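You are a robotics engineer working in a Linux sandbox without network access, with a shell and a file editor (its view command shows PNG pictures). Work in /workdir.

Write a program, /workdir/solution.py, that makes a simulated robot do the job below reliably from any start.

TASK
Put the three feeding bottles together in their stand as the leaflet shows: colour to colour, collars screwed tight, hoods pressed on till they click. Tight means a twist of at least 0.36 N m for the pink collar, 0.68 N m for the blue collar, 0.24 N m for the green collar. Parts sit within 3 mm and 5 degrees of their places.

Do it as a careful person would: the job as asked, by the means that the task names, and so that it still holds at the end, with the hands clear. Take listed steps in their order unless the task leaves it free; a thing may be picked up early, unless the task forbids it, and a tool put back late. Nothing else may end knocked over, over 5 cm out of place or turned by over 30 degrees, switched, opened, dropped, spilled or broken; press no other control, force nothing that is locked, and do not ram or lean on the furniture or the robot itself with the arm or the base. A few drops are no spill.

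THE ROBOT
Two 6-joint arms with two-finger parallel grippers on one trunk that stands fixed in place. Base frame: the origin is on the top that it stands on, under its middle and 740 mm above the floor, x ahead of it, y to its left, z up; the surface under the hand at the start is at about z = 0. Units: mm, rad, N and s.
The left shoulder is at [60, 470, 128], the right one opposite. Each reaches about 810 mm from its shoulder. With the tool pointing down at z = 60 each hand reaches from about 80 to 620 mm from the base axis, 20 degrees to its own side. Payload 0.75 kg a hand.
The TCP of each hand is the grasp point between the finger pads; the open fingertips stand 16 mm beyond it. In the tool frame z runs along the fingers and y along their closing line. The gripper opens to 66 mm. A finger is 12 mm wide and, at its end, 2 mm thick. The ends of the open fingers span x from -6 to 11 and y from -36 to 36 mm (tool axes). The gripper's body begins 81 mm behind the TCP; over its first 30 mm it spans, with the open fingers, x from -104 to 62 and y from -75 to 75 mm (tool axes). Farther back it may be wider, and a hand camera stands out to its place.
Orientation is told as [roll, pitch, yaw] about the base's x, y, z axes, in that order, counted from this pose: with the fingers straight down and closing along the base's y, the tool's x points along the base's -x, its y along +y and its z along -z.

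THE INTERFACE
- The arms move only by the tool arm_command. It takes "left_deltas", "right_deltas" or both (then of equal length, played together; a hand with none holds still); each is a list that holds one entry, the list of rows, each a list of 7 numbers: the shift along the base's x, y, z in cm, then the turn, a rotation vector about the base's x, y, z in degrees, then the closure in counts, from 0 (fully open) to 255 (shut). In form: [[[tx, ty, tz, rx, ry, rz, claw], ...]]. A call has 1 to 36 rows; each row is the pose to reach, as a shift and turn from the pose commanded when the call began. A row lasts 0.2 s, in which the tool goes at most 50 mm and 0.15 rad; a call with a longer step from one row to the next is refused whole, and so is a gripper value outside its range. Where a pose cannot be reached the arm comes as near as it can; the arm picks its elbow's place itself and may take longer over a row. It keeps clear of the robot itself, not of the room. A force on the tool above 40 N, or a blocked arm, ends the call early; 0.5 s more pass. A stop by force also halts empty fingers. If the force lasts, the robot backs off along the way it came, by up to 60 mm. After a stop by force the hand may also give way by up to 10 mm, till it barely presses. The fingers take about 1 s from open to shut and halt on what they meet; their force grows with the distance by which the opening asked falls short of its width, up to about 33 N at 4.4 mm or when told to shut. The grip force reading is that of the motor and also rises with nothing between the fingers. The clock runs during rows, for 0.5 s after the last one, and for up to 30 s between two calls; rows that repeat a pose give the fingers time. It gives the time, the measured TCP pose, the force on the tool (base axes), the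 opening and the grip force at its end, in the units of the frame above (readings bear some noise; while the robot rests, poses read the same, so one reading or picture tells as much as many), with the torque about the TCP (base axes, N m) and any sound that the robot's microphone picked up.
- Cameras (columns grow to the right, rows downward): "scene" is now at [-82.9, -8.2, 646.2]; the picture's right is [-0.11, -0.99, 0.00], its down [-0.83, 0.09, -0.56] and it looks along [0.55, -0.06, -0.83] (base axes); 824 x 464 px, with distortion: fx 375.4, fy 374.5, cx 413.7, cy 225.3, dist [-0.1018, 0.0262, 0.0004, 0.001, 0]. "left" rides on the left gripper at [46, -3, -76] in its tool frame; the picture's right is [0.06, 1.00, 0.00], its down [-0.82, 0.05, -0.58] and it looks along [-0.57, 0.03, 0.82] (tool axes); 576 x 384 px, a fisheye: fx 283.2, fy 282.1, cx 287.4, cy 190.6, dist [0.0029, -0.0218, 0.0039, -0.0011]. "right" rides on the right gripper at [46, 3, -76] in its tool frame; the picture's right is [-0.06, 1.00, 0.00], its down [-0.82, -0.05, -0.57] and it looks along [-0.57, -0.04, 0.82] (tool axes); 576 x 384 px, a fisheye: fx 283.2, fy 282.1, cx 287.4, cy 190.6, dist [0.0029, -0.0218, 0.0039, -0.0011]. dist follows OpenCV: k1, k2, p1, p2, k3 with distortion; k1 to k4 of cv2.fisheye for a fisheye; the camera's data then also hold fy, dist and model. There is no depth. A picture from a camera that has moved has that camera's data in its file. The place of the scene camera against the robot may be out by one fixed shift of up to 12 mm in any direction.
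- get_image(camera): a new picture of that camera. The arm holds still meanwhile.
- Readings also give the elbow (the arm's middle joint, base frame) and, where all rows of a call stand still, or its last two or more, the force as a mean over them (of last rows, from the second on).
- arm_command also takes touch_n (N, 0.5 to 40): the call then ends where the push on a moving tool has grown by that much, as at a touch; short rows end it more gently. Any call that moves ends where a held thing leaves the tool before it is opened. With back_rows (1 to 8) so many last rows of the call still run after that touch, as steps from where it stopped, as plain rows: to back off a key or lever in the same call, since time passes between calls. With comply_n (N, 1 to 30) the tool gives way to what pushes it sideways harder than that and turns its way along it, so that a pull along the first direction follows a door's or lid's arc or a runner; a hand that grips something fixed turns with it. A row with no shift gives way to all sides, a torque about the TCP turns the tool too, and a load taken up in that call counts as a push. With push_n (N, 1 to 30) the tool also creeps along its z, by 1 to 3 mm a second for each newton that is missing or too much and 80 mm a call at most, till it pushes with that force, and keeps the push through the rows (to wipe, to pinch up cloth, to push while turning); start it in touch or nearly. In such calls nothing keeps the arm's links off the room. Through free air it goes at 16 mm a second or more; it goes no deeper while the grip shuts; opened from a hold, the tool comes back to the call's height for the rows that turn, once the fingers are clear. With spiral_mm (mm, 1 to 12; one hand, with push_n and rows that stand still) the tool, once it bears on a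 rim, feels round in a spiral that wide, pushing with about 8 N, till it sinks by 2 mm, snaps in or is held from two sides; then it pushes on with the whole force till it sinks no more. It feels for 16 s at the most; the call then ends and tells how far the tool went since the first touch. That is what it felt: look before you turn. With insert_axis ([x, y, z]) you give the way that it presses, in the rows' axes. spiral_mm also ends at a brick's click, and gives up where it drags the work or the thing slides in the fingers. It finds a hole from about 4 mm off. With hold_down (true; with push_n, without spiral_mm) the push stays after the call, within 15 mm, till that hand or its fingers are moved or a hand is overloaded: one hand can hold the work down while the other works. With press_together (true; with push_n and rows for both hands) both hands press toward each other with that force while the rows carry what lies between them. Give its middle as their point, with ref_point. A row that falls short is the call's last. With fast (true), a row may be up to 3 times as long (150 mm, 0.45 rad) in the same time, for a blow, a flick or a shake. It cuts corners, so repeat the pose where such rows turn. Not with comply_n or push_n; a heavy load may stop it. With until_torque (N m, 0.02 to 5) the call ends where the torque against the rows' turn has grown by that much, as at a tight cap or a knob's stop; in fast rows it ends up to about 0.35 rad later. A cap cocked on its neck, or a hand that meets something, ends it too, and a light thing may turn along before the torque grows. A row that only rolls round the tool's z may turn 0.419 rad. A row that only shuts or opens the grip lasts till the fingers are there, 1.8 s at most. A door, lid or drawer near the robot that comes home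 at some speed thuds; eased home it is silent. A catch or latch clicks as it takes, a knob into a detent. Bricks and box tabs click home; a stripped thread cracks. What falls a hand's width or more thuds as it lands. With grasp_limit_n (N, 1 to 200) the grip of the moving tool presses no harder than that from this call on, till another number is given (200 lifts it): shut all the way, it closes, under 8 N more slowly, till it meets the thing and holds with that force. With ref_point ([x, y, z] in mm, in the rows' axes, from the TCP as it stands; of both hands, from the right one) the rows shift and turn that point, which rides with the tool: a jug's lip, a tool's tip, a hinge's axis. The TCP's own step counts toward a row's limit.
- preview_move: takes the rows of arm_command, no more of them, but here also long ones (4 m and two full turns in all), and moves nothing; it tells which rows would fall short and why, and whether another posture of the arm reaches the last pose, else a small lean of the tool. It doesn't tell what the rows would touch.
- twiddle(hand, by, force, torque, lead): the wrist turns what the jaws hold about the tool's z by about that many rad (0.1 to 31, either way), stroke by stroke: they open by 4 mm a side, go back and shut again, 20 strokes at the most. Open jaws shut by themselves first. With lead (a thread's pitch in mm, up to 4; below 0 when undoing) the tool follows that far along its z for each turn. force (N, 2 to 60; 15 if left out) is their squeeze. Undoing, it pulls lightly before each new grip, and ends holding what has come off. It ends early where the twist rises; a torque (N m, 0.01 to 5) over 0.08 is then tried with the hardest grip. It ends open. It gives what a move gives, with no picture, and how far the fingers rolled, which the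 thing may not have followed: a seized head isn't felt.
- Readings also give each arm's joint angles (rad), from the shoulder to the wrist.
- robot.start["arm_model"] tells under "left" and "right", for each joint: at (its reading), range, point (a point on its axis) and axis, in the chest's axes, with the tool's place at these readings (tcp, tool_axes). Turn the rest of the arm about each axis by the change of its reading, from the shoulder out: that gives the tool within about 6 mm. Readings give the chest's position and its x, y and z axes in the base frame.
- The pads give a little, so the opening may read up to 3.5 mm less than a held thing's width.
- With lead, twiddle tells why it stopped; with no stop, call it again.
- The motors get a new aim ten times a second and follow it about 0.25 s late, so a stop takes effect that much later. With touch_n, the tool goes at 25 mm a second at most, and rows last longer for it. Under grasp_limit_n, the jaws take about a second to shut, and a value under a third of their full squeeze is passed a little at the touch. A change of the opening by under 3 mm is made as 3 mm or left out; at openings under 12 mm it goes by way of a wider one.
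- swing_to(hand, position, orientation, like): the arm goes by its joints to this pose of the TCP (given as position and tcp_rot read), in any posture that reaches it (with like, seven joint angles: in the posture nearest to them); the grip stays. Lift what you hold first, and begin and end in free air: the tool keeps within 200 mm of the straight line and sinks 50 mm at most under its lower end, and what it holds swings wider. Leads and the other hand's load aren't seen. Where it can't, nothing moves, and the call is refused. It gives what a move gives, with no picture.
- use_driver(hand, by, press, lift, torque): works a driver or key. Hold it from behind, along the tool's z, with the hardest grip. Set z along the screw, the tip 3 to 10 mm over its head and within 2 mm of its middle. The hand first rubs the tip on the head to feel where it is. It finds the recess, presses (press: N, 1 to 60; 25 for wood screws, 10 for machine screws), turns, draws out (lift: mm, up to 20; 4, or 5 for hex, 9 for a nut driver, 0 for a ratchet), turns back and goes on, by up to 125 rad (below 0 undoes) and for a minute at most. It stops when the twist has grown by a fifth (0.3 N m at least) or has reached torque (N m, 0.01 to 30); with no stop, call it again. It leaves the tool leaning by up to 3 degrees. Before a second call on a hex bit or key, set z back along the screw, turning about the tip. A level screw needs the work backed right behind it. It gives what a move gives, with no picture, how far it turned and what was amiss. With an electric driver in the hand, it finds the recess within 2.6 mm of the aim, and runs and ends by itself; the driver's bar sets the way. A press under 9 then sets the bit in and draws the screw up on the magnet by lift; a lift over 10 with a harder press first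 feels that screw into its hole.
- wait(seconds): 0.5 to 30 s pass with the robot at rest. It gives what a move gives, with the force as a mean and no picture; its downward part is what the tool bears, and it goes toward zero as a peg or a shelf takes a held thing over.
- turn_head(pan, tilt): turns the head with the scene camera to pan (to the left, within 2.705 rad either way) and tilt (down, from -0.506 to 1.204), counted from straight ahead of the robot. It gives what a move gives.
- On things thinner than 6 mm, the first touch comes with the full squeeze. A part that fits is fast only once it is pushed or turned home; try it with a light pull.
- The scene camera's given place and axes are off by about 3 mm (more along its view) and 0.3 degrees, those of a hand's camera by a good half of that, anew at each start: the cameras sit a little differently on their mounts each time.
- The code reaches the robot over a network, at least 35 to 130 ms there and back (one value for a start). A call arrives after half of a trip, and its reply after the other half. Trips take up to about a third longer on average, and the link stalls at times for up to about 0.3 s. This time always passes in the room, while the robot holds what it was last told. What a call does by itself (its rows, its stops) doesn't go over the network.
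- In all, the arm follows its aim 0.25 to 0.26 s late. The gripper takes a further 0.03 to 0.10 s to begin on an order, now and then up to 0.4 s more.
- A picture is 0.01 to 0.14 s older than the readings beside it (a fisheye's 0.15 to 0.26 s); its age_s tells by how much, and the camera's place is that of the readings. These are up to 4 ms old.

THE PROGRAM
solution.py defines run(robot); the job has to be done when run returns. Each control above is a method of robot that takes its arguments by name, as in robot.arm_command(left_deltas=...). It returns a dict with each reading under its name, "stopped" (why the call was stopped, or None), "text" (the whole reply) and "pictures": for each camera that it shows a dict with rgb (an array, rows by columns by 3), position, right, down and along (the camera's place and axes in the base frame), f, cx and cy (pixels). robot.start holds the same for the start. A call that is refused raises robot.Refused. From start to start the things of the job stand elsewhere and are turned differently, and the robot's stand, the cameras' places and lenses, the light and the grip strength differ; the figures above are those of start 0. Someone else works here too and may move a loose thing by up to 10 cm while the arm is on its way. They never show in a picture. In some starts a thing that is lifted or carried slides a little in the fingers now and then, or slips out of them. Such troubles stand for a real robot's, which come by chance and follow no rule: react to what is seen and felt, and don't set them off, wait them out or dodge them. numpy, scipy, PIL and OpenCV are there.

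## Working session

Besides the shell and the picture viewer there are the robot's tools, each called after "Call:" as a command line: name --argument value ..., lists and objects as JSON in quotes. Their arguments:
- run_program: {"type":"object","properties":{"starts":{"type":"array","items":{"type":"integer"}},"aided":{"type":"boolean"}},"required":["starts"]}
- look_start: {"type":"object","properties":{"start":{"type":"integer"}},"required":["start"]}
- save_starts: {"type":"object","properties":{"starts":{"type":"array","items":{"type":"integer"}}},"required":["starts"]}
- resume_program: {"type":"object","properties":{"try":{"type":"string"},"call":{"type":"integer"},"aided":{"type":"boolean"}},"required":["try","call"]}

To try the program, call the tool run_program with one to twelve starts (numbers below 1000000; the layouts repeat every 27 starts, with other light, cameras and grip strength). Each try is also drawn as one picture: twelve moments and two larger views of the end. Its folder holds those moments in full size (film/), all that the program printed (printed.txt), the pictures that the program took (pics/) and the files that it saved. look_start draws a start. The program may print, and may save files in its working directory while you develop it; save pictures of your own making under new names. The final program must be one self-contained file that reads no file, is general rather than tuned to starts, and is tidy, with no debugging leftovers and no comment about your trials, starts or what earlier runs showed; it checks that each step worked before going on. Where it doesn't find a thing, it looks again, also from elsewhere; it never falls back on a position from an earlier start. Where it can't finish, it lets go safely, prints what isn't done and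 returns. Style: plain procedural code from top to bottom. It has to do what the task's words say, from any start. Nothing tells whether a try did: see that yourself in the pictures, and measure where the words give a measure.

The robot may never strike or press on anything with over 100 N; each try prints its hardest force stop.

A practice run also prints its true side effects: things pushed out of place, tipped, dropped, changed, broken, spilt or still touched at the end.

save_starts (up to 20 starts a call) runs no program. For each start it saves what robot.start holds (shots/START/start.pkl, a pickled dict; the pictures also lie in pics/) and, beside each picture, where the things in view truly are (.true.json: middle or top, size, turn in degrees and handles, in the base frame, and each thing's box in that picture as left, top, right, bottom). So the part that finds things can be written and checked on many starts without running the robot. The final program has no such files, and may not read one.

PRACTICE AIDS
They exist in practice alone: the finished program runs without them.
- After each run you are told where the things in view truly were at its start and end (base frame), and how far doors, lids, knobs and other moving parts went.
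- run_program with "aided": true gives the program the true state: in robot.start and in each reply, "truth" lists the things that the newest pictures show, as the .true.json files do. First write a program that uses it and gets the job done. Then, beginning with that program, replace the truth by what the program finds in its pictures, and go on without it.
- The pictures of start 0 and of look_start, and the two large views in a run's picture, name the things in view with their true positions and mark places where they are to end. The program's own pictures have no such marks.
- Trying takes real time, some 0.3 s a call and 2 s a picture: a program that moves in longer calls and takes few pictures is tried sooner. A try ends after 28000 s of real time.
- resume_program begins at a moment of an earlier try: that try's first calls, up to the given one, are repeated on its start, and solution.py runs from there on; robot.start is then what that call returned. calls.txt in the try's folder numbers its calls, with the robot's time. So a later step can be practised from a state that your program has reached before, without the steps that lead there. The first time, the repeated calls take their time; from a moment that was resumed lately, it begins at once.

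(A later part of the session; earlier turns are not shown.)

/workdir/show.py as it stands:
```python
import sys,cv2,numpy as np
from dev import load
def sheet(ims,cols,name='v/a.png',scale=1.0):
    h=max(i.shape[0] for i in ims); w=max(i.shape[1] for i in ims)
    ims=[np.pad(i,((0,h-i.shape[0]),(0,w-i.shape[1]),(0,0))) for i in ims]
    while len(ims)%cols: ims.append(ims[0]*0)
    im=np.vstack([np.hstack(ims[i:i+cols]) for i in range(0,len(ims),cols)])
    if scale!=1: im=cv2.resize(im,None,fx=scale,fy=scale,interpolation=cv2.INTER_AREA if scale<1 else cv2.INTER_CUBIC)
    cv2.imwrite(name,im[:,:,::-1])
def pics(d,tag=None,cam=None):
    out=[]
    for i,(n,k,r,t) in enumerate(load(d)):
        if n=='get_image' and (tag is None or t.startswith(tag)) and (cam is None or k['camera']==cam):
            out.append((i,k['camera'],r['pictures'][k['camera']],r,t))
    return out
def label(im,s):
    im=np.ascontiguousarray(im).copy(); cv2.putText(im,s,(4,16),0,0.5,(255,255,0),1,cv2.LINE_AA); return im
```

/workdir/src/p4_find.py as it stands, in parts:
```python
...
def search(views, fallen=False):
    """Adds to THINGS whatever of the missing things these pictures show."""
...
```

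```bash
cd /workdir; cat tracer.py; cat lib.py
```

```text
"""Development only: logs calls and steps of the program, with comparison to the truth when aided."""
import sys,os,pickle,time,traceback,numpy as np
np.set_printoptions(precision=1,suppress=True,linewidth=200,floatmode='fixed')
STATE='THINGS ROOM ERRORS GAINS MOUNT COMMAND CLAW SLIDING TRIM HELD READING ADRIFT NOT_FOUND CHANCE'.split()
KNOWN={'stops so far','stopped','text','clock','truth','pictures','arm_model','heard','chest position','chest axes','head pan, tilt'}
class Rec:
    def __init__(s,robot,n=0):
        s.r=robot; s.start=robot.start; s.Refused=robot.Refused; s.n=n; s.f=open('log.pkl','wb'); s.truth={}; s.clock=0
        pickle.dump(('start',{},robot.start,n),s.f)
    def __getattr__(s,name):
        def f(**k):
            s.n+=1
            try: r=getattr(s.r,name)(**k)
            except s.Refused as e:
                pickle.dump((name,k,{'refused':str(e)},s.n),s.f); print('      ? %d refused %s %s'%(s.n,name,str(e)[:200])); raise
            odd=[k for k in r if k not in KNOWN and not k.startswith(('stopped in','left_','right_','taken','left joints allow','right joints allow'))]
            if odd or 'out of reach' in r.get('text',''): print('      ? %d %s %s'%(s.n,name,[(k,str(r[k])[:150]) for k in odd]),[l[:200] for l in r.get('text','').split('\n') if 'reach' in l])
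            q=dict(r,text=r.get('text','') if r.get('stopped') or r.get('heard') or odd else '',pictures={c:{a:b for a,b in p.items() if a!='rgb'} for c,p in r.get('pictures',{}).items()})
            pickle.dump((name,k,q,s.n),s.f); s.f.flush()
            s.clock=r.get('clock',s.clock)
            if name=='get_image':
                for t in r.get('truth') or []:
                    if 'size' in t: s.truth.setdefault(t['name'],[]); s.truth[t['name']]=[(n,u) for n,u in s.truth[t['name']] if n>s.n-3]+[(s.n,t)]
            if r.get('stopped') or r.get('heard'): print('      ! %d %s | %s'%(s.n,r.get('stopped'),r.get('heard')))
            return r
        return f
def install(G):
    R={'depth':0}
    def true_of(t,fresh=4):
        r=R['r']
        if t['kind']=='ring':
            c=r.truth.get('bottle stand')
            if not c: return ''
            u=c[-1][1]; d=np.array([np.cos(np.radians(u['yaw'])),np.sin(np.radians(u['yaw'])),0]); k=['pink','blue','green'].index(t['colour'])-1
            return ' err %s'%(t['foot']-(np.array(u['centre'])+85*k*d-[0,0,6]))
        c=[u for n,u in r.truth.get(G['name_of'](t).replace('bottle','feeding bottle'),[]) if n>r.n-fresh]
        if not c: return ''
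        m=G['middle_of'](t); u=min(c,key=lambda u:np.linalg.norm(m-u['centre']))
        return ' err %s true z %.0f tilt %s yaw %.0f'%(m-u['centre'],u['centre'][2],u['tilt'],u['yaw'])
    def show(a):
        if isinstance(a,dict) and 'kind' in a: return '<%s %s %.0f°%s>'%(G['name_of'](a),a['foot'],G['lean_of'](a['axis']),' in '+a['ring'] if a['ring'] else '')
        if isinstance(a,dict) and 'turner' in a: return 'plan(%s tilt %d first %.0f stroke %d hold h%d tilt %.0f merit %.0f)'%(a['turner'],a['tilt'],a['first'],a['stroke'],a['hold_height'],G['lean_of'](-a['hold_axes'][:,2]),a['hold_merit'])
        if isinstance(a,np.ndarray) and a.shape==(3,3): return 'axes(tilt %.0f head %.0f)'%(G['lean_of'](-a[:,2]),np.degrees(np.arctan2(-a[0,1],a[1,1])))
        if isinstance(a,(list,tuple)) and a and isinstance(a[0],dict): return '[views]' if 'rgb' in a[0] else ' '.join(map(show,a))
        if isinstance(a,dict): return '{}'
        if isinstance(a,(float,np.floating)): return '%.2f'%a
        if callable(a) and not isinstance(a,Rec): return a.__name__
        return '' if isinstance(a,Rec) else str(a)
    def say(*a): print('%4d %5.0f'%(R['r'].n,R['r'].clock),' '*R['depth'],*a,flush=True)
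    def wrap(name,before=True,after=None):
        f=G.get(name)
        if f is None: return
        def g(*a,**k):
            if before: say(name,*[show(x) for x in a])
            R['depth']+=1; t=time.process_time()
            try: r=f(*a,**k)
            except Exception as e:
                if after and not before: say(name,'X',after(None,*a))
                raise
            finally: R['depth']-=1
            if after:
                s=after(r,*a)
                if s: say(name,'->',s,'(cpu %.0f)'%(time.process_time()-t) if time.process_time()-t>4 else '')
            return r
        g.__name__=name; G[name]=g
    RD=G['READING']
    F=lambda h:'F %s w %.1f'%(np.array(RD[h+'_force']),RD[h+'_width'])
    def all_things(r,*a): return 'missing %s\n'%G['missing']()+'\n'.join('            '+show(t)+true_of(t,99) for t in G['THINGS'])
    for n in 'transfer carry_stand screw_collar press_hood put_back move_aside pick_up put_down put_in'.split(): wrap(n)
    wrap('calibrate',False,all_things); wrap('look_around',True,all_things)
    wrap('best_stand_place',False,lambda r:show(r) if r else 'none')
    wrap('search',False,lambda r,*a:'missing %s'%G['missing']())
    wrap('refit',False,lambda r,p,v:show(p)+true_of(p)+' sup %.2f'%G['support']([p],v[:1])[0])
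    wrap('check_hold',False,lambda r,h,v:(lambda p,f,a:'%s in tool %s %s sup %.2f w %.1f'%(show(p)+true_of(p),f,a*57.3,G['support']([p],[v])[0],RD[h+'_width']))(*G['HELD'][h][0]) if G['HELD'][h] else '')
    wrap('settle',False,lambda r,rb,h,*a:'%s %s'%(r,F(h)))
    wrap('lower',False,lambda r,rb,h,g,ht:'%s (aim %.0f) off %s %s'%(show(r),ht,(G['HELD'][h][0][0]['foot']-g['foot'])[:2],F(h)) if G['HELD'][h] else '')
    wrap('wiggle',False,lambda r,rb,h,g,*a:'%s off %s %s'%(show(r),(G['HELD'][h][0][0]['foot']-g['foot'])[:2],F(h)))
    wrap('seat_seen',False,lambda r,p,c,v,*a:'' if r is None else 'off %s lean %.1f seat-nominal %s sup %s%s'%(p['foot']-r['foot'],G['lean_of'](p['axis']),r['foot']-G['seat_of'](p['kind'],G['ring_of'](c))['foot'],' '.join('%.2f/%.1f'%G['support']([p],[u]) for u in v),true_of(p)))
    wrap('command_anew',False,lambda r,rb,h,q:'%s off %s'%(h,G['pose_now'](h)[0]-G['forward'](G['ARM'][h],q)[0]))
    wrap('watching_joints',False,lambda r,h,*a:'none' if r is None else '' if np.abs(r-G['joints_now'](h)).max()<0.03 else '%s %s %s'%(h,G['forward'](G['ARM'][h],r)[0],show(G['forward'](G['ARM'][h],r)[1])))
    wrap('find_again',False,lambda r,p,v:show(p)+' => '+(show(r)+true_of(r) if r else 'none'))
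    attempt=G['attempt']
    def noting(robot,step,*a):
        def f(robot,*a):
            try: step(robot,*a)
            except (G['Setback'],robot.Refused): raise
            except Exception: print('BUG',traceback.format_exc()); raise
        return attempt(robot,f,*a)
    G['attempt']=noting
    G['TIME_ALLOWED']=G.get('LIMIT',1300)
    wrap('close_on',False,lambda r,rb,h,k,s:'%s %s %s'%(h,k,F(h)) if k!='collar' or abs(RD[h+'_width']-54.3)>1 else '')
    wrap('check_seated',False,lambda r,p,g,v:str(r))
    wrap('follow_stand',False,lambda r,v,s:(lambda x:' '.join(true_of(t) for t in G['rings']()[::2]) if x else '')(R['r'].truth and len(G['rings']())==3 and not any(t['kind']=='ring' for t in G['carried']())))
    def stroke(r,rb,plan,c):
        h=plan['turner']; o=G['OTHER'][h]
        return 'turned %.0f head %.0f/%s own %.2f hold %.2f wary %s z %.1f %s hold %s'%(c['turned'],G['heading_now'](h,plan['first']),show(r),G['twist_on'](h,c),G['twist_on'](o,c),c.get('wary'),(G['pose_now'](h)[0]+G['pose_now'](h)[1]@G['GRIP_POINT'])[2],F(h),F(o))
    wrap('screw_stroke',False,stroke)
    persist=G['persist']
    def checkpointed(robot,step,*a):
        if R.get('saved')!=R['r'].n:
            R['saved']=R['r'].n; RD.pop('pictures',None); pickle.dump({k:G[k] for k in STATE},open('ck%04d.pkl'%R['r'].n,'wb'))
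        return persist(robot,step,*a)
    G['persist']=checkpointed
    run=G['run']
    def traced(robot):
        out=sys.stdout; sys.stdout=open('out.txt','w'); n=0
        if os.path.exists('/workdir/resume.txt'):
            path=open('/workdir/resume.txt').read().strip(); n=int(path[-8:-4])
            for k,v in pickle.load(open(path,'rb')).items():
                if k=='ERRORS': G['correct_cameras'](v,[])
                elif isinstance(v,list): G[k][:]=v
                elif isinstance(v,(dict,set)): G[k].update(v)
                else: G[k]=v
            G['survey']=lambda robot:None
        R['r']=r=Rec(robot,n)
        try: run(r)
        except Exception: traceback.print_exc(file=sys.stdout); print('CRASH',traceback.format_exc().split('\n')[-2],file=out)
        say('END',G['left_to_do']())
        sys.stdout.close(); sys.stdout=out
        print('setbacks',open('out.txt').read().count('Setback:'),'bugs',open('out.txt').read().count('BUG'),'undone',len(G['left_to_do']()))
    G['run']=traced
import glob,sys,time,json,pickle,os
sys.path.insert(0,'/workdir')
def fresh(upto='9'):
    G={}
    for f in sorted(glob.glob('/workdir/src/p[0-9]*.py')):
        if os.path.basename(f)[1]<=upto: exec(compile(open(f).read(),f,'exec'),G)
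    class M: pass
    m=M(); m.__dict__=G; return m
import numpy as np,cv2
from dev import load
from show import sheet,label
def start_truth(s):
    seen={}
    for c in ['scene','left','right']:
        for t in json.load(open(f'/workdir/shots/{s%27}/pics/000_{c}.true.json'))['things']: seen.setdefault((t['name'],tuple(t.get('centre',[0]))),t)
    return list(seen.values())
class One:
    def __init__(s,r): s.r=r
    def get_image(s,camera): return s.r
def log_views(m,L,lo=0,hi=10**9):
    V=[]; st=L[0][2]; m.READING.update(st)
    if not m.MOUNT:
      for h in m.HANDS:
        p,R=m.read_pose(h); cp,cR=m.told_pose(st['pictures'][h]); m.MOUNT[h]=((cp-p)@R,R.T@cR)
    for i,(n,k,r,t) in enumerate(L):
        if 'left_position' in r: m.READING.update(r)
        if n=='get_image' and lo<=i<=hi: v=m.take_view(One(r),k['camera']); v['i']=i; v['truth']=r.get('truth'); v['tag']=t; V.append(v)
    return V
def draw(m,v,things=None,scale=1):
    im=cv2.resize(v['rgb'],None,fx=scale,fy=scale,interpolation=cv2.INTER_CUBIC)
    for th in (things if things is not None else m.THINGS):
        l=m.seen_outline(v,th)
        for x,c in zip(l['pixels'],l['coloured']): cv2.circle(im,tuple(np.round(((x+.5)*scale-.5)*16).astype(int)),8,(255,255,0) if c else (255,0,0),-1,cv2.LINE_AA,4)
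    return im
def truth_points(T):
    out=[]
    for t in T:
        if 'size' not in t: continue
        n=t['name']; c=np.array(t['centre'],float)
        if n=='bottle stand':
            d=np.array([np.cos(np.radians(t['yaw'])),np.sin(np.radians(t['yaw'])),0])
            out+=[(col+' ring',c+85*k*d+[0,0,5],0) for k,col in((-1,'pink'),(0,'blue'),(1,'green'))]
        elif n.split()[-1] in('teat','collar','hood','bottle'): out.append((n.replace('feeding ',''),c,t['tilt']))
    return out
def compare(m,T,things=None):
    rows=[]
    for n,c,tilt in truth_points(T):
        cand=[t for t in (things or m.THINGS) if m.name_of(t)==n]
        if not cand: rows.append((n,None,None)); continue
        t=min(cand,key=lambda t:np.linalg.norm(m.middle_of(t)-c)); rows.append((n,m.middle_of(t)-c,m.lean_of(t['axis'])-tilt))
    return rows
def restore(s,upto='9',hi=41):
    m=fresh(upto); E,T,R,G,M=pickle.load(open(f'/tmp/cal{s}.pkl','rb')); m.correct_cameras(E,[]); m.THINGS[:]=T; m.ROOM.update(R); m.GAINS.update(G); m.MOUNT.update(M); return m
def crop(m,v,th,size=200,reach=2):
    c=m.project(v,m.middle_of(th)); r=v['focal'][0]*(22+m.HEIGHT[th['kind']]*0.5)/np.linalg.norm(m.middle_of(th)-v['place'])*1.25; k=size/2/r
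    A=np.array([[k,0,size/2-k*c[0]],[0,k,size/2-k*c[1]]]); im=cv2.warpAffine(v['rgb'],A,(size,size),flags=cv2.INTER_CUBIC)
    l=m.seen_outline(v,th)
    if len(l['pixels']):
        off,cl=m.find_edges(v,th,l,reach); ok=(cl>0)&(np.abs(off)<0.7+0.7*l['scale'])
        for x,o,q in zip(l['pixels'],ok,cl): cv2.circle(im,tuple(np.round((A@[*x,1])*16).astype(int)),14,(255,255,0) if o else (255,0,0) if q>0 else (0,255,255),-1,cv2.LINE_AA,4)
    return label(im,'%s%d %.2f'%(v['camera'][0],v['i'],m.support([th],[v])[0]))
def aligned(R,T):
    P=np.array([c for (n,c,_),r in zip(truth_points(T),R) if r[1] is not None]); E=np.array([r[1] for r in R if r[1] is not None]); ok=np.linalg.norm(E-np.median(E,0),axis=1)<10
    w=np.sum(((P-P[ok].mean(0))[:,0]*(E-E[ok].mean(0))[:,1]-(P-P[ok].mean(0))[:,1]*(E-E[ok].mean(0))[:,0])[ok])/np.sum((P-P[ok].mean(0))[ok,:2]**2)
    f=lambda c:E[ok].mean(0)*[1,1,0]+np.cross([0,0,w],c-P[ok].mean(0))
    return f,np.degrees(w)
def true_things(m,T):
    out=[]
    for t in T:
        if 'size' not in t: continue
        n=t['name'].replace('feeding ',''); c=np.array(t['centre'],float)
        if n=='bottle stand':
            d=np.array([np.cos(np.radians(t['yaw'])),np.sin(np.radians(t['yaw'])),0])
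            out+=[dict(kind='ring',colour=col,foot=np.append((c+85*k*d)[:2],c[2]-6),axis=np.array([0,0,1.]),ring=None) for k,col in((-1,'pink'),(0,'blue'),(1,'green'))]
        elif n.split()[-1] in('teat','collar','hood','bottle'):
            col,kind=n.split(); a=np.radians(t['tilt'])
            if t['tilt']>60: y=np.radians(t['yaw']); h=np.array([np.cos(y),np.sin(y),0])
            else:
                mt=[u for u in T if u['name']=='bottle mat'][0]; A=m.about(2,np.radians(mt['yaw']-90)); l=(c-mt['centre'])@A; k=int(np.argmax(np.abs(l[:2])-[150,350])); h=A[:,k]*np.sign(l[k])
            ax=h*np.sin(a)+[0,0,np.cos(a)]
            out.append(dict(kind=kind,colour=col,foot=c-ax*m.HEIGHT[kind]/2,axis=ax,ring=None))
    return out
def true_room(m,T):
    g=lambda n:[t for t in T if n in t['name']]; R={}
    mt=g('bottle mat')[0]; R['mat']=(np.array(mt['centre'][:2]+[0.]),m.about(2,np.radians(mt['yaw']-90)),np.array([150.,350,8]))
    lf=g('leaflet')[0]; c=np.array(lf['centre'][:2]+[0.]); A=m.about(2,np.radians(lf['yaw']-90))
    R['leaflet']=(c+A@[18.5,0,133],A@m.about(1,np.radians(-30)),np.array([4,212,155])); R['easel']=(c+A@[-40,0,110],A,np.array([56,212,110]))
    R['cloth']=[[*s['centre'][:2],h/2,0,0,1,r,h/2] for s in g('shirt') for r,h in ((105,30),(85,75),(62,112))]
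    return R
def from_ck(d,n):
    """state at the last checkpoint up to call n"""
    m=fresh(); f=max(f for f in glob.glob(d+'/ck*.pkl') if int(f[-8:-4])<=n)
    for k,v in pickle.load(open(f,'rb')).items():
        if k=='ERRORS': m.correct_cameras(v,[])
        elif isinstance(v,list): getattr(m,k)[:]=v
        elif isinstance(v,(dict,set)): getattr(m,k).update(v)
        else: setattr(m,k,v)
    print('ck',f[-8:-4]); return m
np.set_printoptions(precision=1,suppress=True,linewidth=200)
```

View /workdir/start0/pics/000_scene.png

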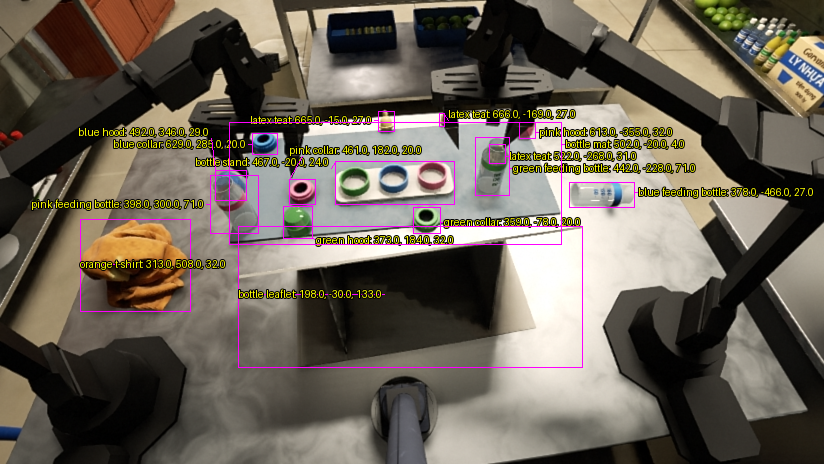

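```bash
cd /workdir && cat t36.py; python3 t36.py 022 2>&1 | grep -i teat | cut -c1-200 | head -70
```

```text
import sys,re,glob,collections,numpy as np
D=collections.defaultdict(list)
for d in sorted(glob.glob('runs/%s_start*'%sys.argv[1])):
    cur=None
    for l in open(d+'/out.txt'):
        a=re.match(r' *(\d+) +(\d+) +put_in +(\w+) <(\w+) (\w+) .* in (\w+)',l)
        if a: cur=[d[-2:],a[1],a[3][0],a[6][:2],[],None]; D[a[5]].append(cur); continue
        if cur:
            a=re.search(r'check_hold.*in tool \[.*?\] \[(.*?)\]',l)
            if a and cur[5] is None: v=np.array(a[1].split(),float); cur[5]=round(np.degrees(np.arctan2(-v[0],-v[2])))
            a=re.search(r'lower -> ([-\d.]+) \(aim -2',l)
            if a: cur[4].append(round(float(a[1])))
            if 'wiggle' in l: cur[4].append('w')
            if 'Setback' in l: cur[4].append('X'); cur=None
            elif 'check_seated' in l or 'transfer' in l: cur=None
for k in D:
    print(k,len(D[k]),collections.Counter(len(c[4]) for c in D[k]))
    for c in D[k]:
        if len(c[4])>2 or (k=='hood' and len(c[4])>1): print('   ',*c)
teat 37 Counter({1: 31, 3: 3, 7: 1, 4: 1, 2: 1})
```

```bash
cd /workdir && cat fake.py; cat tp.py; cat t31.py
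```

```text
"""Development only: a crude stand-in for the robot, to exercise the program's logic."""
import sys,os,pickle,importlib.util,numpy as np,cv2
from scipy.spatial.transform import Rotation
from lib import fresh,start_truth,true_things,true_room
RGB={'pink':(225,110,150),'blue':(50,115,200),'green':(70,165,70),'latex':(215,185,125)}
class Fake:
    class Refused(Exception): pass
    def __init__(s,n,trouble=0):
        s.m=m=fresh('5'); s.g=np.random.default_rng(n); T=start_truth(n); s.T=true_things(m,T); m.ROOM.update(true_room(m,T)); s.trouble=trouble
        st=pickle.load(open(f'/workdir/shots/{n%27}/start.pkl','rb')); s.cam=st['pictures']; m.READING.update(st)
        for h in m.HANDS:
            p,R=m.read_pose(h); cp,cR=m.told_pose(st['pictures'][h]); m.MOUNT[h]=((cp-p)@R,R.T@cR)
        s.err=s.g.normal(size=42)*m.ERROR_SPREAD*0.5; m.correct_cameras(s.err,[])
        s.cmd={h:m.read_pose(h) for h in m.HANDS}; s.q={h:m.inverse(m.AS_READ[h],*s.cmd[h]) for h in m.HANDS}
        s.w={h:66. for h in m.HANDS}; s.claw={h:0 for h in m.HANDS}; s.held={h:None for h in m.HANDS}; s.F={h:np.zeros(3) for h in m.HANDS}; s.tz=0; s.t=0; s.heard=None; s.n=0; s.head=(-0.1,0.98); s.worst={}
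        s.start=s.rd(); s.start['pictures']={c:s.get_image(c)['pictures'][c] for c in('scene','left','right')}; s.n=0; os.makedirs('pics',exist_ok=True)
    def rd(s,stopped=None):
        m=s.m; r=dict(stopped=stopped,clock=s.t,pictures={},text='')
        if s.heard: r['heard']=s.heard; s.heard=None
        for h in m.HANDS:
            p,R=m.forward(m.AS_READ[h],s.q[h])[:2]; fix=s.held[h] and s.held[h][0]=='fixed'; tz=s.tz*(1 if s.held[h][1]['kind']=='collar' else -1) if fix else 0
            r.update({h+'_position':list(p.round(1)),h+'_tcp_rot':list(Rotation.from_matrix(R@m.FINGERS_DOWN).as_euler('xyz').round(3)),h+'_joint angles':list(np.insert(s.q[h],2,0).round(3)),
                h+'_width':s.w[h],h+'_grip_force':0,h+'_force':list(s.F[h]),h+'_ft_torque':[0,0,tz+s.g.normal(0.03,0.02)]})
        return r
    def pose(s,h): return s.m.forward(s.m.ARM[h],s.q[h])[:2]
    def stack(s,c): return s.m.stack_of(c,s.T)
    def rings(s): return [t for t in s.T if t['kind']=='ring']
    def rest_z(s,t):
        """height at which the foot comes to rest here, and the ring"""
        m=s.m
        for r in s.rings() if t['kind']!='ring' else []:
            d=np.linalg.norm((t['foot']-r['foot'])[:2]); st=[u for u in s.stack(r['colour']) if u is not t]
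            if d<18 and len(st)==m.PARTS.index(t['kind']):
                z=r['foot'][2]+m.SEAT[t['kind']]; c={'bottle':22,'teat':6,'collar':10.5,'hood':6}[t['kind']]
                if d<2 or t['foot'][2]<z+c-1.5: return z,r,True
                return z+c,r,False
        return m.floor_at(t['foot'])-m.lowest_point(t['kind'],t['axis'])+10*(t['kind']=='ring'),None,False
    def release(s,h):
        m=s.m; mode,things=s.held[h][:2]; s.held[h]=None; s.tz=0
        if mode=='fixed': return
        for t in things:
            t.pop('squash',None); z,r,inside=s.rest_z(t)
            if t['foot'][2]-z>15:
                print('FAKE: dropped',m.name_of(t),round(t['foot'][2]-z)); a=s.g.random()*6.3; t['foot']=t['foot']+s.g.normal(0,25,3)
                t['axis']=np.array([np.cos(a),np.sin(a),-0.2*(t['kind']=='teat')]) if t['kind']=='bottle' or (t['kind']!='collar' and s.g.random()<0.5) else m.UP*s.g.choice([1,1,-1]) if t['kind']!='teat' else m.UP; t['axis']=m.unit(t['axis'])
                for _ in range(50):
                    if m.cylinder_distances(m.hull_points(t)*[1,1,0]+[0,0,20],m.obstacles([u for u in s.T if u is not t])).min()>3: break
                    t['foot']=t['foot']+s.g.normal(0,20,3)
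                z,r,inside=m.floor_at(t['foot'])-m.lowest_point(t['kind'],t['axis']),None,False
            t['foot']=np.append(t['foot'][:2],z)
            if m.lean_of(t['axis'])<15: t['axis']=m.UP
            if inside: t['ring']=r['colour']; t['foot']=r['foot']+m.SEAT[t['kind']]*m.UP
    def grip(s,h,claw):
        m=s.m; want=66-0.26*claw; p,R=s.pose(h); c=p+R@m.GRIP_POINT; W={'ring':4.5,'bottle':52,'teat':23,'collar':54.3,'hood':53}
        if s.held[h]:
            if want>s.w[h]+2: s.release(h); s.w[h]=want
            return
        if want<s.w[h]:
            for t in sorted(s.T,key=lambda t:-['ring','bottle','teat','collar','hood'].index(t['kind'])):
                l=(c-t['foot'])@t['axis']; d=c-t['foot']-l*t['axis']; k=t['kind']
                if 2<l<m.HEIGHT[k]-2 and want<W[k] and (abs(np.linalg.norm(d)-30)<9 if k=='ring' else np.linalg.norm(d)<12):
                    s.w[h]=W[k]
                    if t['ring'] and (k!='teat'): s.held[h]=('fixed',t,np.arctan2(-R[0,1],R[1,1])); return
                    t['ring']=None; ts=s.rings() if k=='ring' else [t]
                    if k!='ring': t['foot']=t['foot']+R[:,1]*(d@R[:,1])
                    s.held[h]=('free',ts,[((u['foot']-p)@R,u['axis']@R) for u in ts]); return
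        s.w[h]=want
    def go(s,h,p,R,claw):
        m=s.m; qc=m.inverse(m.AS_READ[h],p,R); sag,band=m.joint_lag(h,qc); band=band*(1+s.g.normal(0,0.12,6)); s.q[h]=np.clip(s.q[h],qc-sag-band,qc-sag+band); s.F[h]=np.zeros(3)
        H=s.held[h]; p,R=s.pose(h)
        if H and H[0]=='free':
            t=H[1][0]; was=t['foot']; t['foot']=np.append((p+R@H[2][0][0])[:2],was[2]); z=s.rest_z(t)[0]; pen=z-(p+R@H[2][0][0])[2]
            if pen>0 and was[2]>z-8: p=p+pen*m.UP; s.q[h]=m.inverse(m.ARM[h],p,R); s.F[h]=pen*1.5*m.UP
            if s.trouble and s.g.random()<0.01 and t['kind']!='ring': H[2][0]=(H[2][0][0]-4*m.UP@R,H[2][0][1]); print('FAKE: slid')
            for u,(f,a) in zip(H[1],H[2]): u['foot']=p+R@f; u['axis']=R@a
            if t['kind']=='teat': t['squash']=np.eye(3)-(1-23/29)*np.outer(R[:,1],R[:,1])
            if s.trouble and s.g.random()<0.004*s.trouble and t['kind']!='ring': print('FAKE: slip'); s.release(h); s.w[h]=0.; s.slipped=True
        elif H:
            t=H[1]; pen=t['foot'][2]+{'collar':11,'hood':15}.get(t['kind'],-99)-(p+R@m.GRIP_POINT)[2]
            if t['kind']=='collar':
                a=np.arctan2(-R[0,1],R[1,1]); t['angle']=t.get('angle',0)+np.degrees((H[2]-a+np.pi)%(2*np.pi)-np.pi); s.held[h]=('fixed',t,a)
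                s.tz=0.1+max(t['angle']-760,0)*0.06; t['tz']=max(t.get('tz',0),s.tz); t['foot']=np.append(t['foot'][:2],18+117.5-6*min(t['angle']/760,1))
            if pen>0:
                s.q[h]=m.inverse(m.ARM[h],p+pen*m.UP,R); J=m.jacobian(m.ARM[h],s.q[h])[2]; s.F[h]=pen/np.sum(J*J/m.STIFFNESS)*m.UP
                if t['kind']=='hood' and s.F[h][2]>22 and not t.get('snap'): t['snap']=True; s.heard='snap'
        s.grip(h,claw); s.claw[h]=claw
        if not s.held[h]:
            c,r=m.arm_balls(h,s.q[h],s.w[h]); gp=p+R@m.GRIP_POINT
            for t in s.T:
                if np.linalg.norm(m.middle_of(t)-gp)>45+(t['kind']=='bottle')*60 and (m.cylinder_distances(c,m.obstacles([t])[:len(m.BULK[t['kind']])])-r).min()<-3: print('FAKE: HIT',h,m.name_of(t),s.n)
    def swing_to(s,hand,position,orientation,like): s.n+=1; s.t+=0.8; assert len(like)==7; s.cmd[hand]=(np.array(position),Rotation.from_euler('xyz',orientation).as_matrix()@s.m.FINGERS_DOWN); s.go(hand,*s.cmd[hand],s.claw[hand]); return s.rd()
    def turn_head(s,pan,tilt): s.n+=1; s.head=(pan,tilt); return s.rd()
    def wait(s,seconds): s.n+=1; s.t+=seconds; return s.rd()
    def arm_command(s,**k):
        m=s.m; s.n+=1; rows={h:np.array(k[h+'_deltas'][0]) for h in m.HANDS if h+'_deltas' in k}; stop=None; tz=s.tz; base=dict(s.cmd)
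        assert set(k)<={'left_deltas','right_deltas','until_torque','touch_n','grasp_limit_n'} and len({len(a) for a in rows.values()})==1
        for a in rows.values():
            assert 1<=len(a)<=36 and np.isfinite(a).all() and np.linalg.norm(np.diff(np.vstack([[0,0,0],a[:,:3]]),axis=0),axis=1).max()<5 and 0<=a[:,6].min() and a[:,6].max()<=255
            r=Rotation.from_rotvec(np.vstack([[0,0,0],a[:,3:6]]),degrees=True); assert (r[1:]*r[:-1].inv()).magnitude().max()<0.15
        if s.trouble and len(a)>10 and s.g.random()<0.02*s.trouble:
            loose=[t for t in s.T if not t['ring'] and t['kind']!='ring' and not any(H and H[0]=='free' and H[1][0] is t for H in s.held.values())]
            if loose:
                t=loose[s.g.integers(len(loose))]; u=dict(t,foot=t['foot']+np.append(s.g.uniform(-70,70,2),0))
                if m.on_mat(u['foot'])>30 and m.on_mat(t['foot'])>10 and m.cylinder_distances(m.hull_points(u),m.obstacles([x for x in s.T if x is not t])).min()>8: t['foot']=u['foot']; print('FAKE: moved',m.name_of(t))
        for i in range(len(a)):
            s.t+=0.2
            for h,a in rows.items():
                s.cmd[h]=(base[h][0]+10*a[i,:3],Rotation.from_rotvec(a[i,3:6],degrees=True).as_matrix()@base[h][1]); s.go(h,*s.cmd[h],a[i,6])
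                if s.F[h][2]>min(40,k.get('touch_n',99)): stop='force'
            if 'until_torque' in k and s.tz>max(tz,0.1)+k['until_torque']: stop='torque'
            if s.__dict__.pop('slipped',0): stop='the held thing left the tool'
            if stop:
                for h in m.HANDS: s.cmd[h]=m.forward(m.AS_READ[h],s.q[h])[:2]
                break
        s.t+=0.6; return s.rd(stop)
    def truth(s):
        m=s.m; out=[]
        for t in s.T:
            if t['kind']!='ring': out.append(dict(name=m.name_of(t).replace('bottle','feeding bottle'),centre=list(m.middle_of(t)),size=1,yaw=0,tilt=round(m.lean_of(t['axis']))))
        a,b,c=s.rings(); d=c['foot']-a['foot']
        return out+[dict(name='bottle stand',centre=list(b['foot']+[0,0,6]),size=1,yaw=np.degrees(np.arctan2(d[1],d[0])),tilt=0)]
    def get_image(s,camera):
        m=s.m; s.n+=1; s.t+=0.1; pic={k:v for k,v in s.cam[camera].items()}
        if camera=='scene':
            A=m.about(2,s.head[0])@m.about(1,s.head[1])@np.array([[0,-1,0],[0,0,-1],[1,0,0.]]).T; P=np.array([-77.1,0.1,652.6])
        else:
            p,R=m.forward(m.AS_READ[camera],s.q[camera])[:2]; P,A=p+R@m.MOUNT[camera][0],R@m.MOUNT[camera][1]
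        pic.update(position=P.round(1),right=A[:,0].round(3),down=A[:,1].round(3),along=A[:,2].round(3)); K=2
        v=dict(camera=camera,told=(P,A),joints=s.q.get(camera),fisheye=camera!='scene',dist=pic['dist'],focal=K*np.array([pic['f'],pic['fy']]),centre=K*(np.array([pic['cx'],pic['cy']])+.5)-.5); v['place'],v['axes']=m.camera_pose(v,s.err)
        H,W=pic['rgb'].shape[:2]; im=np.full((H*K,W*K,3),(160,158,155),np.uint8); E=v['place']
        def paint(Q,C):
            ok=((Q-E)@v['axes'][:,2]).min(1)>(-30 if v['fisheye'] else 60); X=np.round(m.project(v,Q[ok])*16).astype(np.int32)
            for x,c in zip(X,np.broadcast_to(C,(len(Q),3))[ok].tolist()):
                if np.abs(x).max()<16*4000: cv2.fillConvexPoly(im,x,c,8,4)
        def sheet(c,a,b,C,n=10):
            u=np.linspace(-1,1,n+1); g=c+u[:,None,None]*a+u[None,:,None]*b; paint(np.stack([g[:-1,:-1],g[1:,:-1],g[1:,1:],g[:-1,1:]],2).reshape(-1,4,3),np.array(C))
        c,A_,hf=m.ROOM['mat']; sheet(c+[0,0,8],A_[:,0]*150,A_[:,1]*350,(135,150,165),16)
        c,A_,hf=m.ROOM['easel']; sheet((c+A_@[40,0,0])*[1,1,0]+[0,0,2],A_[:,0]*96,A_[:,1]*210,(35,33,30))
        a,b,c=[r['foot'] for r in s.rings()]; d=m.unit(c-a); sheet(b,d*130,np.cross(m.UP,d)*45,(225,225,222))
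        Qs=[];Cs=[]; an=np.arange(33)*np.pi/16; U=np.column_stack([np.cos(an),np.sin(an),0*an])
        for t in s.T+[dict(kind='hood',colour='o',foot=np.array([r[0],r[1],0]),axis=m.UP,squash=np.diag([3.2,3.2,1.6])) for r in m.ROOM['cloth'][::3]]:
            pr=m.PROFILES[t['kind']]; Fr=m.frame_of(t['axis'])
            for (r0,z0),(r1,z1) in zip(pr,np.roll(pr,-1,0)):
                if r0==r1==0 or (t['kind']=='bottle' and z0!=77): continue
                for f0,f1 in zip(*(lambda u:(u[:-1],u[1:]))(np.linspace(0,1,int(np.hypot(r1-r0,z1-z0)/7)+2))):
                    ring=[(U*(r0+(r1-r0)*f)+m.UP*(z0+(z1-z0)*f))@Fr.T@t.get('squash',np.eye(3))+t['foot'] for f in(f0,f1)]
                    Q=np.stack([ring[0][:-1],ring[0][1:],ring[1][1:],ring[1][:-1]],1); N=m.unit(m.unit(U[:-1]+U[1:])*(z1-z0)-m.UP*(r1-r0))@Fr.T; ok=np.sum(N*(E-Q.mean(1)),1)>0
                    Qs.append(Q[ok]); Cs.append(np.outer(0.85+0.15*N[ok,2],RGB.get(t['colour'],(200,115,35))))
            if t['kind']=='bottle' and (m.middle_of(t)-E)@v['axes'][:,2]>20:
                mk=np.zeros(im.shape[:2],np.uint8)
                for (r0,z0),(r1,z1) in zip(pr[1:-2],pr[2:-1]): cv2.fillConvexPoly(mk,cv2.convexHull(np.round(m.project(v,np.vstack([U*r0+m.UP*z0,U*r1+m.UP*z1])@Fr.T+t['foot'])).astype(np.int32)),1)
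                im[mk>0]=np.minimum(im[mk>0].astype(int)+18,255)
        for h in m.HANDS:
            c,r=m.arm_balls(h,s.q[h],s.w[h])
            if h==camera: c,r=c[:m.ON_FINGERS],r[:m.ON_FINGERS]
            d=m.unit(c-E); a=m.unit(np.cross(d,[0.1,0.2,1]))*r[:,None]*0.9; b=np.cross(d,a); Qs.append(np.stack([c+a,c+b,c-a,c-b],1)); Cs.append(np.full((len(c),3),20))
        Q=np.vstack(Qs); C=np.vstack(Cs); o=np.argsort(-np.linalg.norm(Q.mean(1)-E,axis=1)); paint(Q[o],C[o])
        pic['rgb']=np.clip(cv2.resize(im,(W,H),interpolation=cv2.INTER_AREA)+s.g.normal(0,2,(H,W,3)),0,255).astype(np.uint8)
        if os.path.isdir('pics'): cv2.imwrite('pics/%03d_%s.png'%(s.n+1,camera),pic['rgb'][:,:,::-1])
        return dict(pictures={camera:pic},truth=s.truth(),stopped=None)
if __name__=='__main__':
    for n in map(int,sys.argv[2:]):
        os.system(f'rm -rf /tmp/f{n}'); os.makedirs(f'/tmp/f{n}'); os.chdir(f'/tmp/f{n}'); f=Fake(n,float(sys.argv[1]))
        import tracer; sol=fresh(); sol.LIMIT=9999; tracer.install(sol.__dict__); sol.run(f)
        print(n,'clock %.0f calls %d'%(f.t,f.n),[(len(f.stack(c)),[round(t['tz'],2) for t in f.stack(c) if 'tz' in t],any(t.get('snap') for t in f.stack(c))) for c in f.m.COLOURS],'hits',open('out.txt').read().count('HIT'),flush=True)
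from lib import *
np.set_printoptions(precision=0,suppress=True,linewidth=200)
for s in [int(a) for a in sys.argv[1:]] or range(27):
    m=fresh('5'); T=start_truth(s); m.THINGS[:]=true_things(m,T); m.ROOM.update(true_room(m,T)); t0=time.process_time()
    st=m.best_stand_place()
    if st is None: print(s,'NO PLACE'); continue
    d=st[2]['foot']-st[0]['foot']; print(s,st[1]['foot'][:2],round(np.degrees(np.arctan2(d[1],d[0]))),'t %.0f'%(time.process_time()-t0),end=' ')
    for t in m.loose_parts():
      if m.in_the_way(t,st):
        p=m.waiting_place(t,st) or m.waiting_place(t,st,True); print('|',m.name_of(t),m.middle_of(t)[:2],round(m.lean_of(t['axis'])),'->',None if p is None else '%s %d'%(p['foot'][:2],round(m.lean_of(p['axis']))),end=' ')
        if p: t.update(p)
    L=m.stand_link(st); print('link %.0f'%L[0],L[1],*['%s%d/%d/%d'%(p['turner'][0],p['tilt'],p['stroke'],p['hold_merit']) if p else None for p in [m.screw_plan(r,m.filled(st)+[t for t in m.THINGS if t['kind']=='hood']) for r in st]],flush=True)
from lib import *
for s in [10,11,43,44,45,46,47,48,49,50,51,52]:
    m=from_ck(f'runs/022_start{s}',45); T=m_t=start_truth(s); R=true_room(m,T)
    ya=lambda A:np.degrees(np.arctan2(A[1,0],A[0,0]))
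    print(s,m.ROOM['mat'][0],R['mat'][0],'%.1f %.1f'%(ya(m.ROOM['mat'][1]),ya(R['mat'][1])),m.ROOM['leaflet'][0]-R['leaflet'][0],[np.round(c[:2]) for c in m.ROOM['cloth'][::3]],[np.round(c[:2]) for c in R['cloth'][::3]])
print([ (true_room(m,start_truth(s))['mat'][0][:2].round().tolist()) for s in range(27)])
```

```bash
cd /workdir && cat > t39.py <<'E'
import sys,re,glob
kind=sys.argv[2]
for d in sorted(glob.glob('runs/%s_start*'%sys.argv[1])):
    cur=None
    for l in open(d+'/out.txt'):
        a=re.match(r' *(\d+) +(\d+) +put_in +(\w+) <(\w+) (\w+) .* in (\w+)',l)
        if a:
            if cur: print(*cur)
            cur=[d[-2:],a[1]] if a[5]==kind else None; low=False; continue
        if cur:
            a=re.search(r'lower -> ([-\d.]+) \(aim -2',l)
            if a: cur.append('| L%.1f'%float(a[1])); low=True
            a=re.search(r'seat_seen -> off \[(.*?)\] lean ([\d.]+).*?(true z (\d+) tilt (\d+))?( yaw.*)?$',l)
            if a and low:
                v=[float(x) for x in a[1].split()]; cur.append('v(%.1f,%.1f,%s°)T%s/%s'%((v[0]**2+v[1]**2)**.5,v[2],a[2],a[4],a[5]))
            if 'Setback' in l or 'transfer' in l or 'screw_c' in l or 'press_' in l: print(*cur,'X' if 'Setback' in l else ''); cur=None
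E
python3 t39.py 022 teat | cut -c1-260
```

```text
10 158 | L0.1 v(1.3,1.0,3.0°)T161/2 v(1.3,0.1,0.7°)T160/0 
10 181 | L0.1 v(1.4,0.4,0.2°)T160/1 v(0.9,-0.0,0.4°)T160/0 
10 204 | L0.0 v(1.2,0.3,0.6°)T160/0 v(0.5,-0.3,0.4°)T160/0 
11 143 | L-0.1 v(1.9,0.0,0.6°)T160/1 v(0.9,0.1,0.4°)T160/0 
11 168 | L0.2 v(1.3,0.7,2.1°)T160/0 v(0.8,0.0,0.1°)T160/0 
11 191 | L-0.1 v(0.4,0.0,0.8°)T160/0 v(0.2,0.1,0.2°)T160/0 
43 139 | L-0.5 v(2.1,-0.1,3.5°)T160/0 v(0.8,0.4,2.0°)T160/0 
43 162 | L0.6 v(1.7,0.4,0.8°)T160/1 v(0.6,0.2,0.3°)T160/0 
43 187 | L1.6 v(0.8,1.6,0.2°)T161/3 v(1.1,0.2,0.8°)T160/0 
44 193 | L2.8 v(3.2,2.4,6.6°)T163/9 | L4.1 v(5.0,5.1,5.2°)T165/5 | L0.5 v(1.4,-0.2,0.5°)T160/0 v(1.0,0.1,1.5°)T160/1 
44 231 | L-0.6 v(1.4,0.2,1.3°)T159/1 v(1.0,0.1,0.2°)T159/1 
44 255 | L1.9 v(0.8,2.4,0.5°)T161/0 v(0.5,-0.2,0.2°)T158/1 
45 176 | L-0.6 v(2.9,-0.0,0.9°)T160/1 v(0.4,0.5,1.3°)T160/0 
45 202 | L0.1 v(0.9,0.1,0.7°)T160/1 v(1.1,0.6,1.0°)T160/0 
45 224 | L-0.2 v(1.4,0.4,0.8°)T160/0 v(0.6,-0.2,0.3°)T160/0 
46 455 | L-0.5 v(1.7,0.4,0.2°)T160/0 v(1.0,0.5,0.4°)T160/0 
46 478 | L-0.1 v(0.7,0.3,1.8°)T160/1 v(1.2,0.5,0.2°)T160/0 
46 502 | L1.4 v(0.4,1.5,0.8°)T160/0 v(1.3,0.1,1.0°)T160/0 
47 159 | L5.0 v(1.7,4.1,0.2°)T166/1 v(7.2,6.8,23.9°)T161/60 X
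47 191 | L21.8 v(7.0,24.7,15.9°)T184/4 v(6.5,46.3,2.4°)T207/13 | L28.4 v(14.4,30.1,8.9°)T190/11 v(3.0,42.9,2.7°)T203/3 | L22.2 v(2.7,21.4,4.6°)T182/7 v(2.5,44.7,1.1°)T205/2 | L22.9 v(3.1,22.6,3.6°)T183/5 | L20.1 v(2.9,21.8,6.5°)T181/7 | L17.5 v(11.2,19.5,4.0°)
47 286 | L1.5 v(1.5,1.1,0.7°)T161/1 v(1.0,0.2,0.4°)T160/0 
47 319 | L4.8 v(2.2,4.3,6.4°)T164/7 | L5.7 v(5.5,5.8,2.4°)T165/3 | L1.1 v(0.8,1.4,0.5°)T161/2 v(0.5,0.3,0.8°)T160/0 
48 269 | L-0.1 v(0.4,0.1,0.3°)T160/0 v(0.5,-0.1,0.3°)T160/0 
48 293 | L0.2 v(1.3,-0.6,1.8°)T160/0 v(0.9,0.2,0.1°)T160/0 
48 319 | L5.3 v(1.8,4.9,1.2°)T166/1 | L4.2 v(0.2,3.1,4.0°)T164/8 X
48 356 | L-0.2 v(0.9,0.6,1.7°)T160/1 v(1.3,0.3,1.4°)T160/0 
49 204 | L5.0 v(1.5,5.4,0.9°)T165/3 | L5.6 v(1.8,5.1,1.0°)T165/3 | L5.2 v(1.1,5.1,1.2°)T165/3 v(2.5,42.8,2.0°)T203/3 | L-0.2 v(1.7,-0.1,1.9°)T160/1 v(0.9,0.2,0.9°)T160/0 
49 249 | L0.5 v(0.6,0.3,0.5°)T160/1 v(1.1,0.0,0.5°)T160/0 
49 272 | L0.0 v(0.4,-0.3,1.1°)T160/1 v(0.3,-0.0,0.5°)T160/0 
50 161 | L-0.1 v(0.1,0.1,2.7°)T160/0 v(0.1,0.4,1.4°)T160/0 
50 185 | L-0.0 v(1.1,0.8,0.7°)T160/1 v(0.5,0.5,0.3°)T160/0 
50 210 | L0.2 v(1.4,0.5,2.8°)T160/2 v(1.2,0.2,1.0°)T160/0 
51 160 | L1.8 v(1.1,0.7,2.0°)T160/1 v(0.7,-1.6,1.6°)T160/0 
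51 184 | L1.2 v(0.9,0.5,4.2°)T160/0 v(0.6,-0.2,0.9°)T160/0 
51 209 | L2.6 v(0.4,2.1,1.3°)T163/1 v(1.0,-0.9,0.9°)T160/0 
52 152 | L-0.2 v(1.2,-0.0,0.2°)T160/0 v(1.0,0.2,0.1°)T160/0 
52 178 | L4.8 v(1.3,4.1,1.2°)T165/2 | L1.0 v(2.2,1.7,1.3°)T162/1 v(1.5,0.2,0.8°)T160/0 
```

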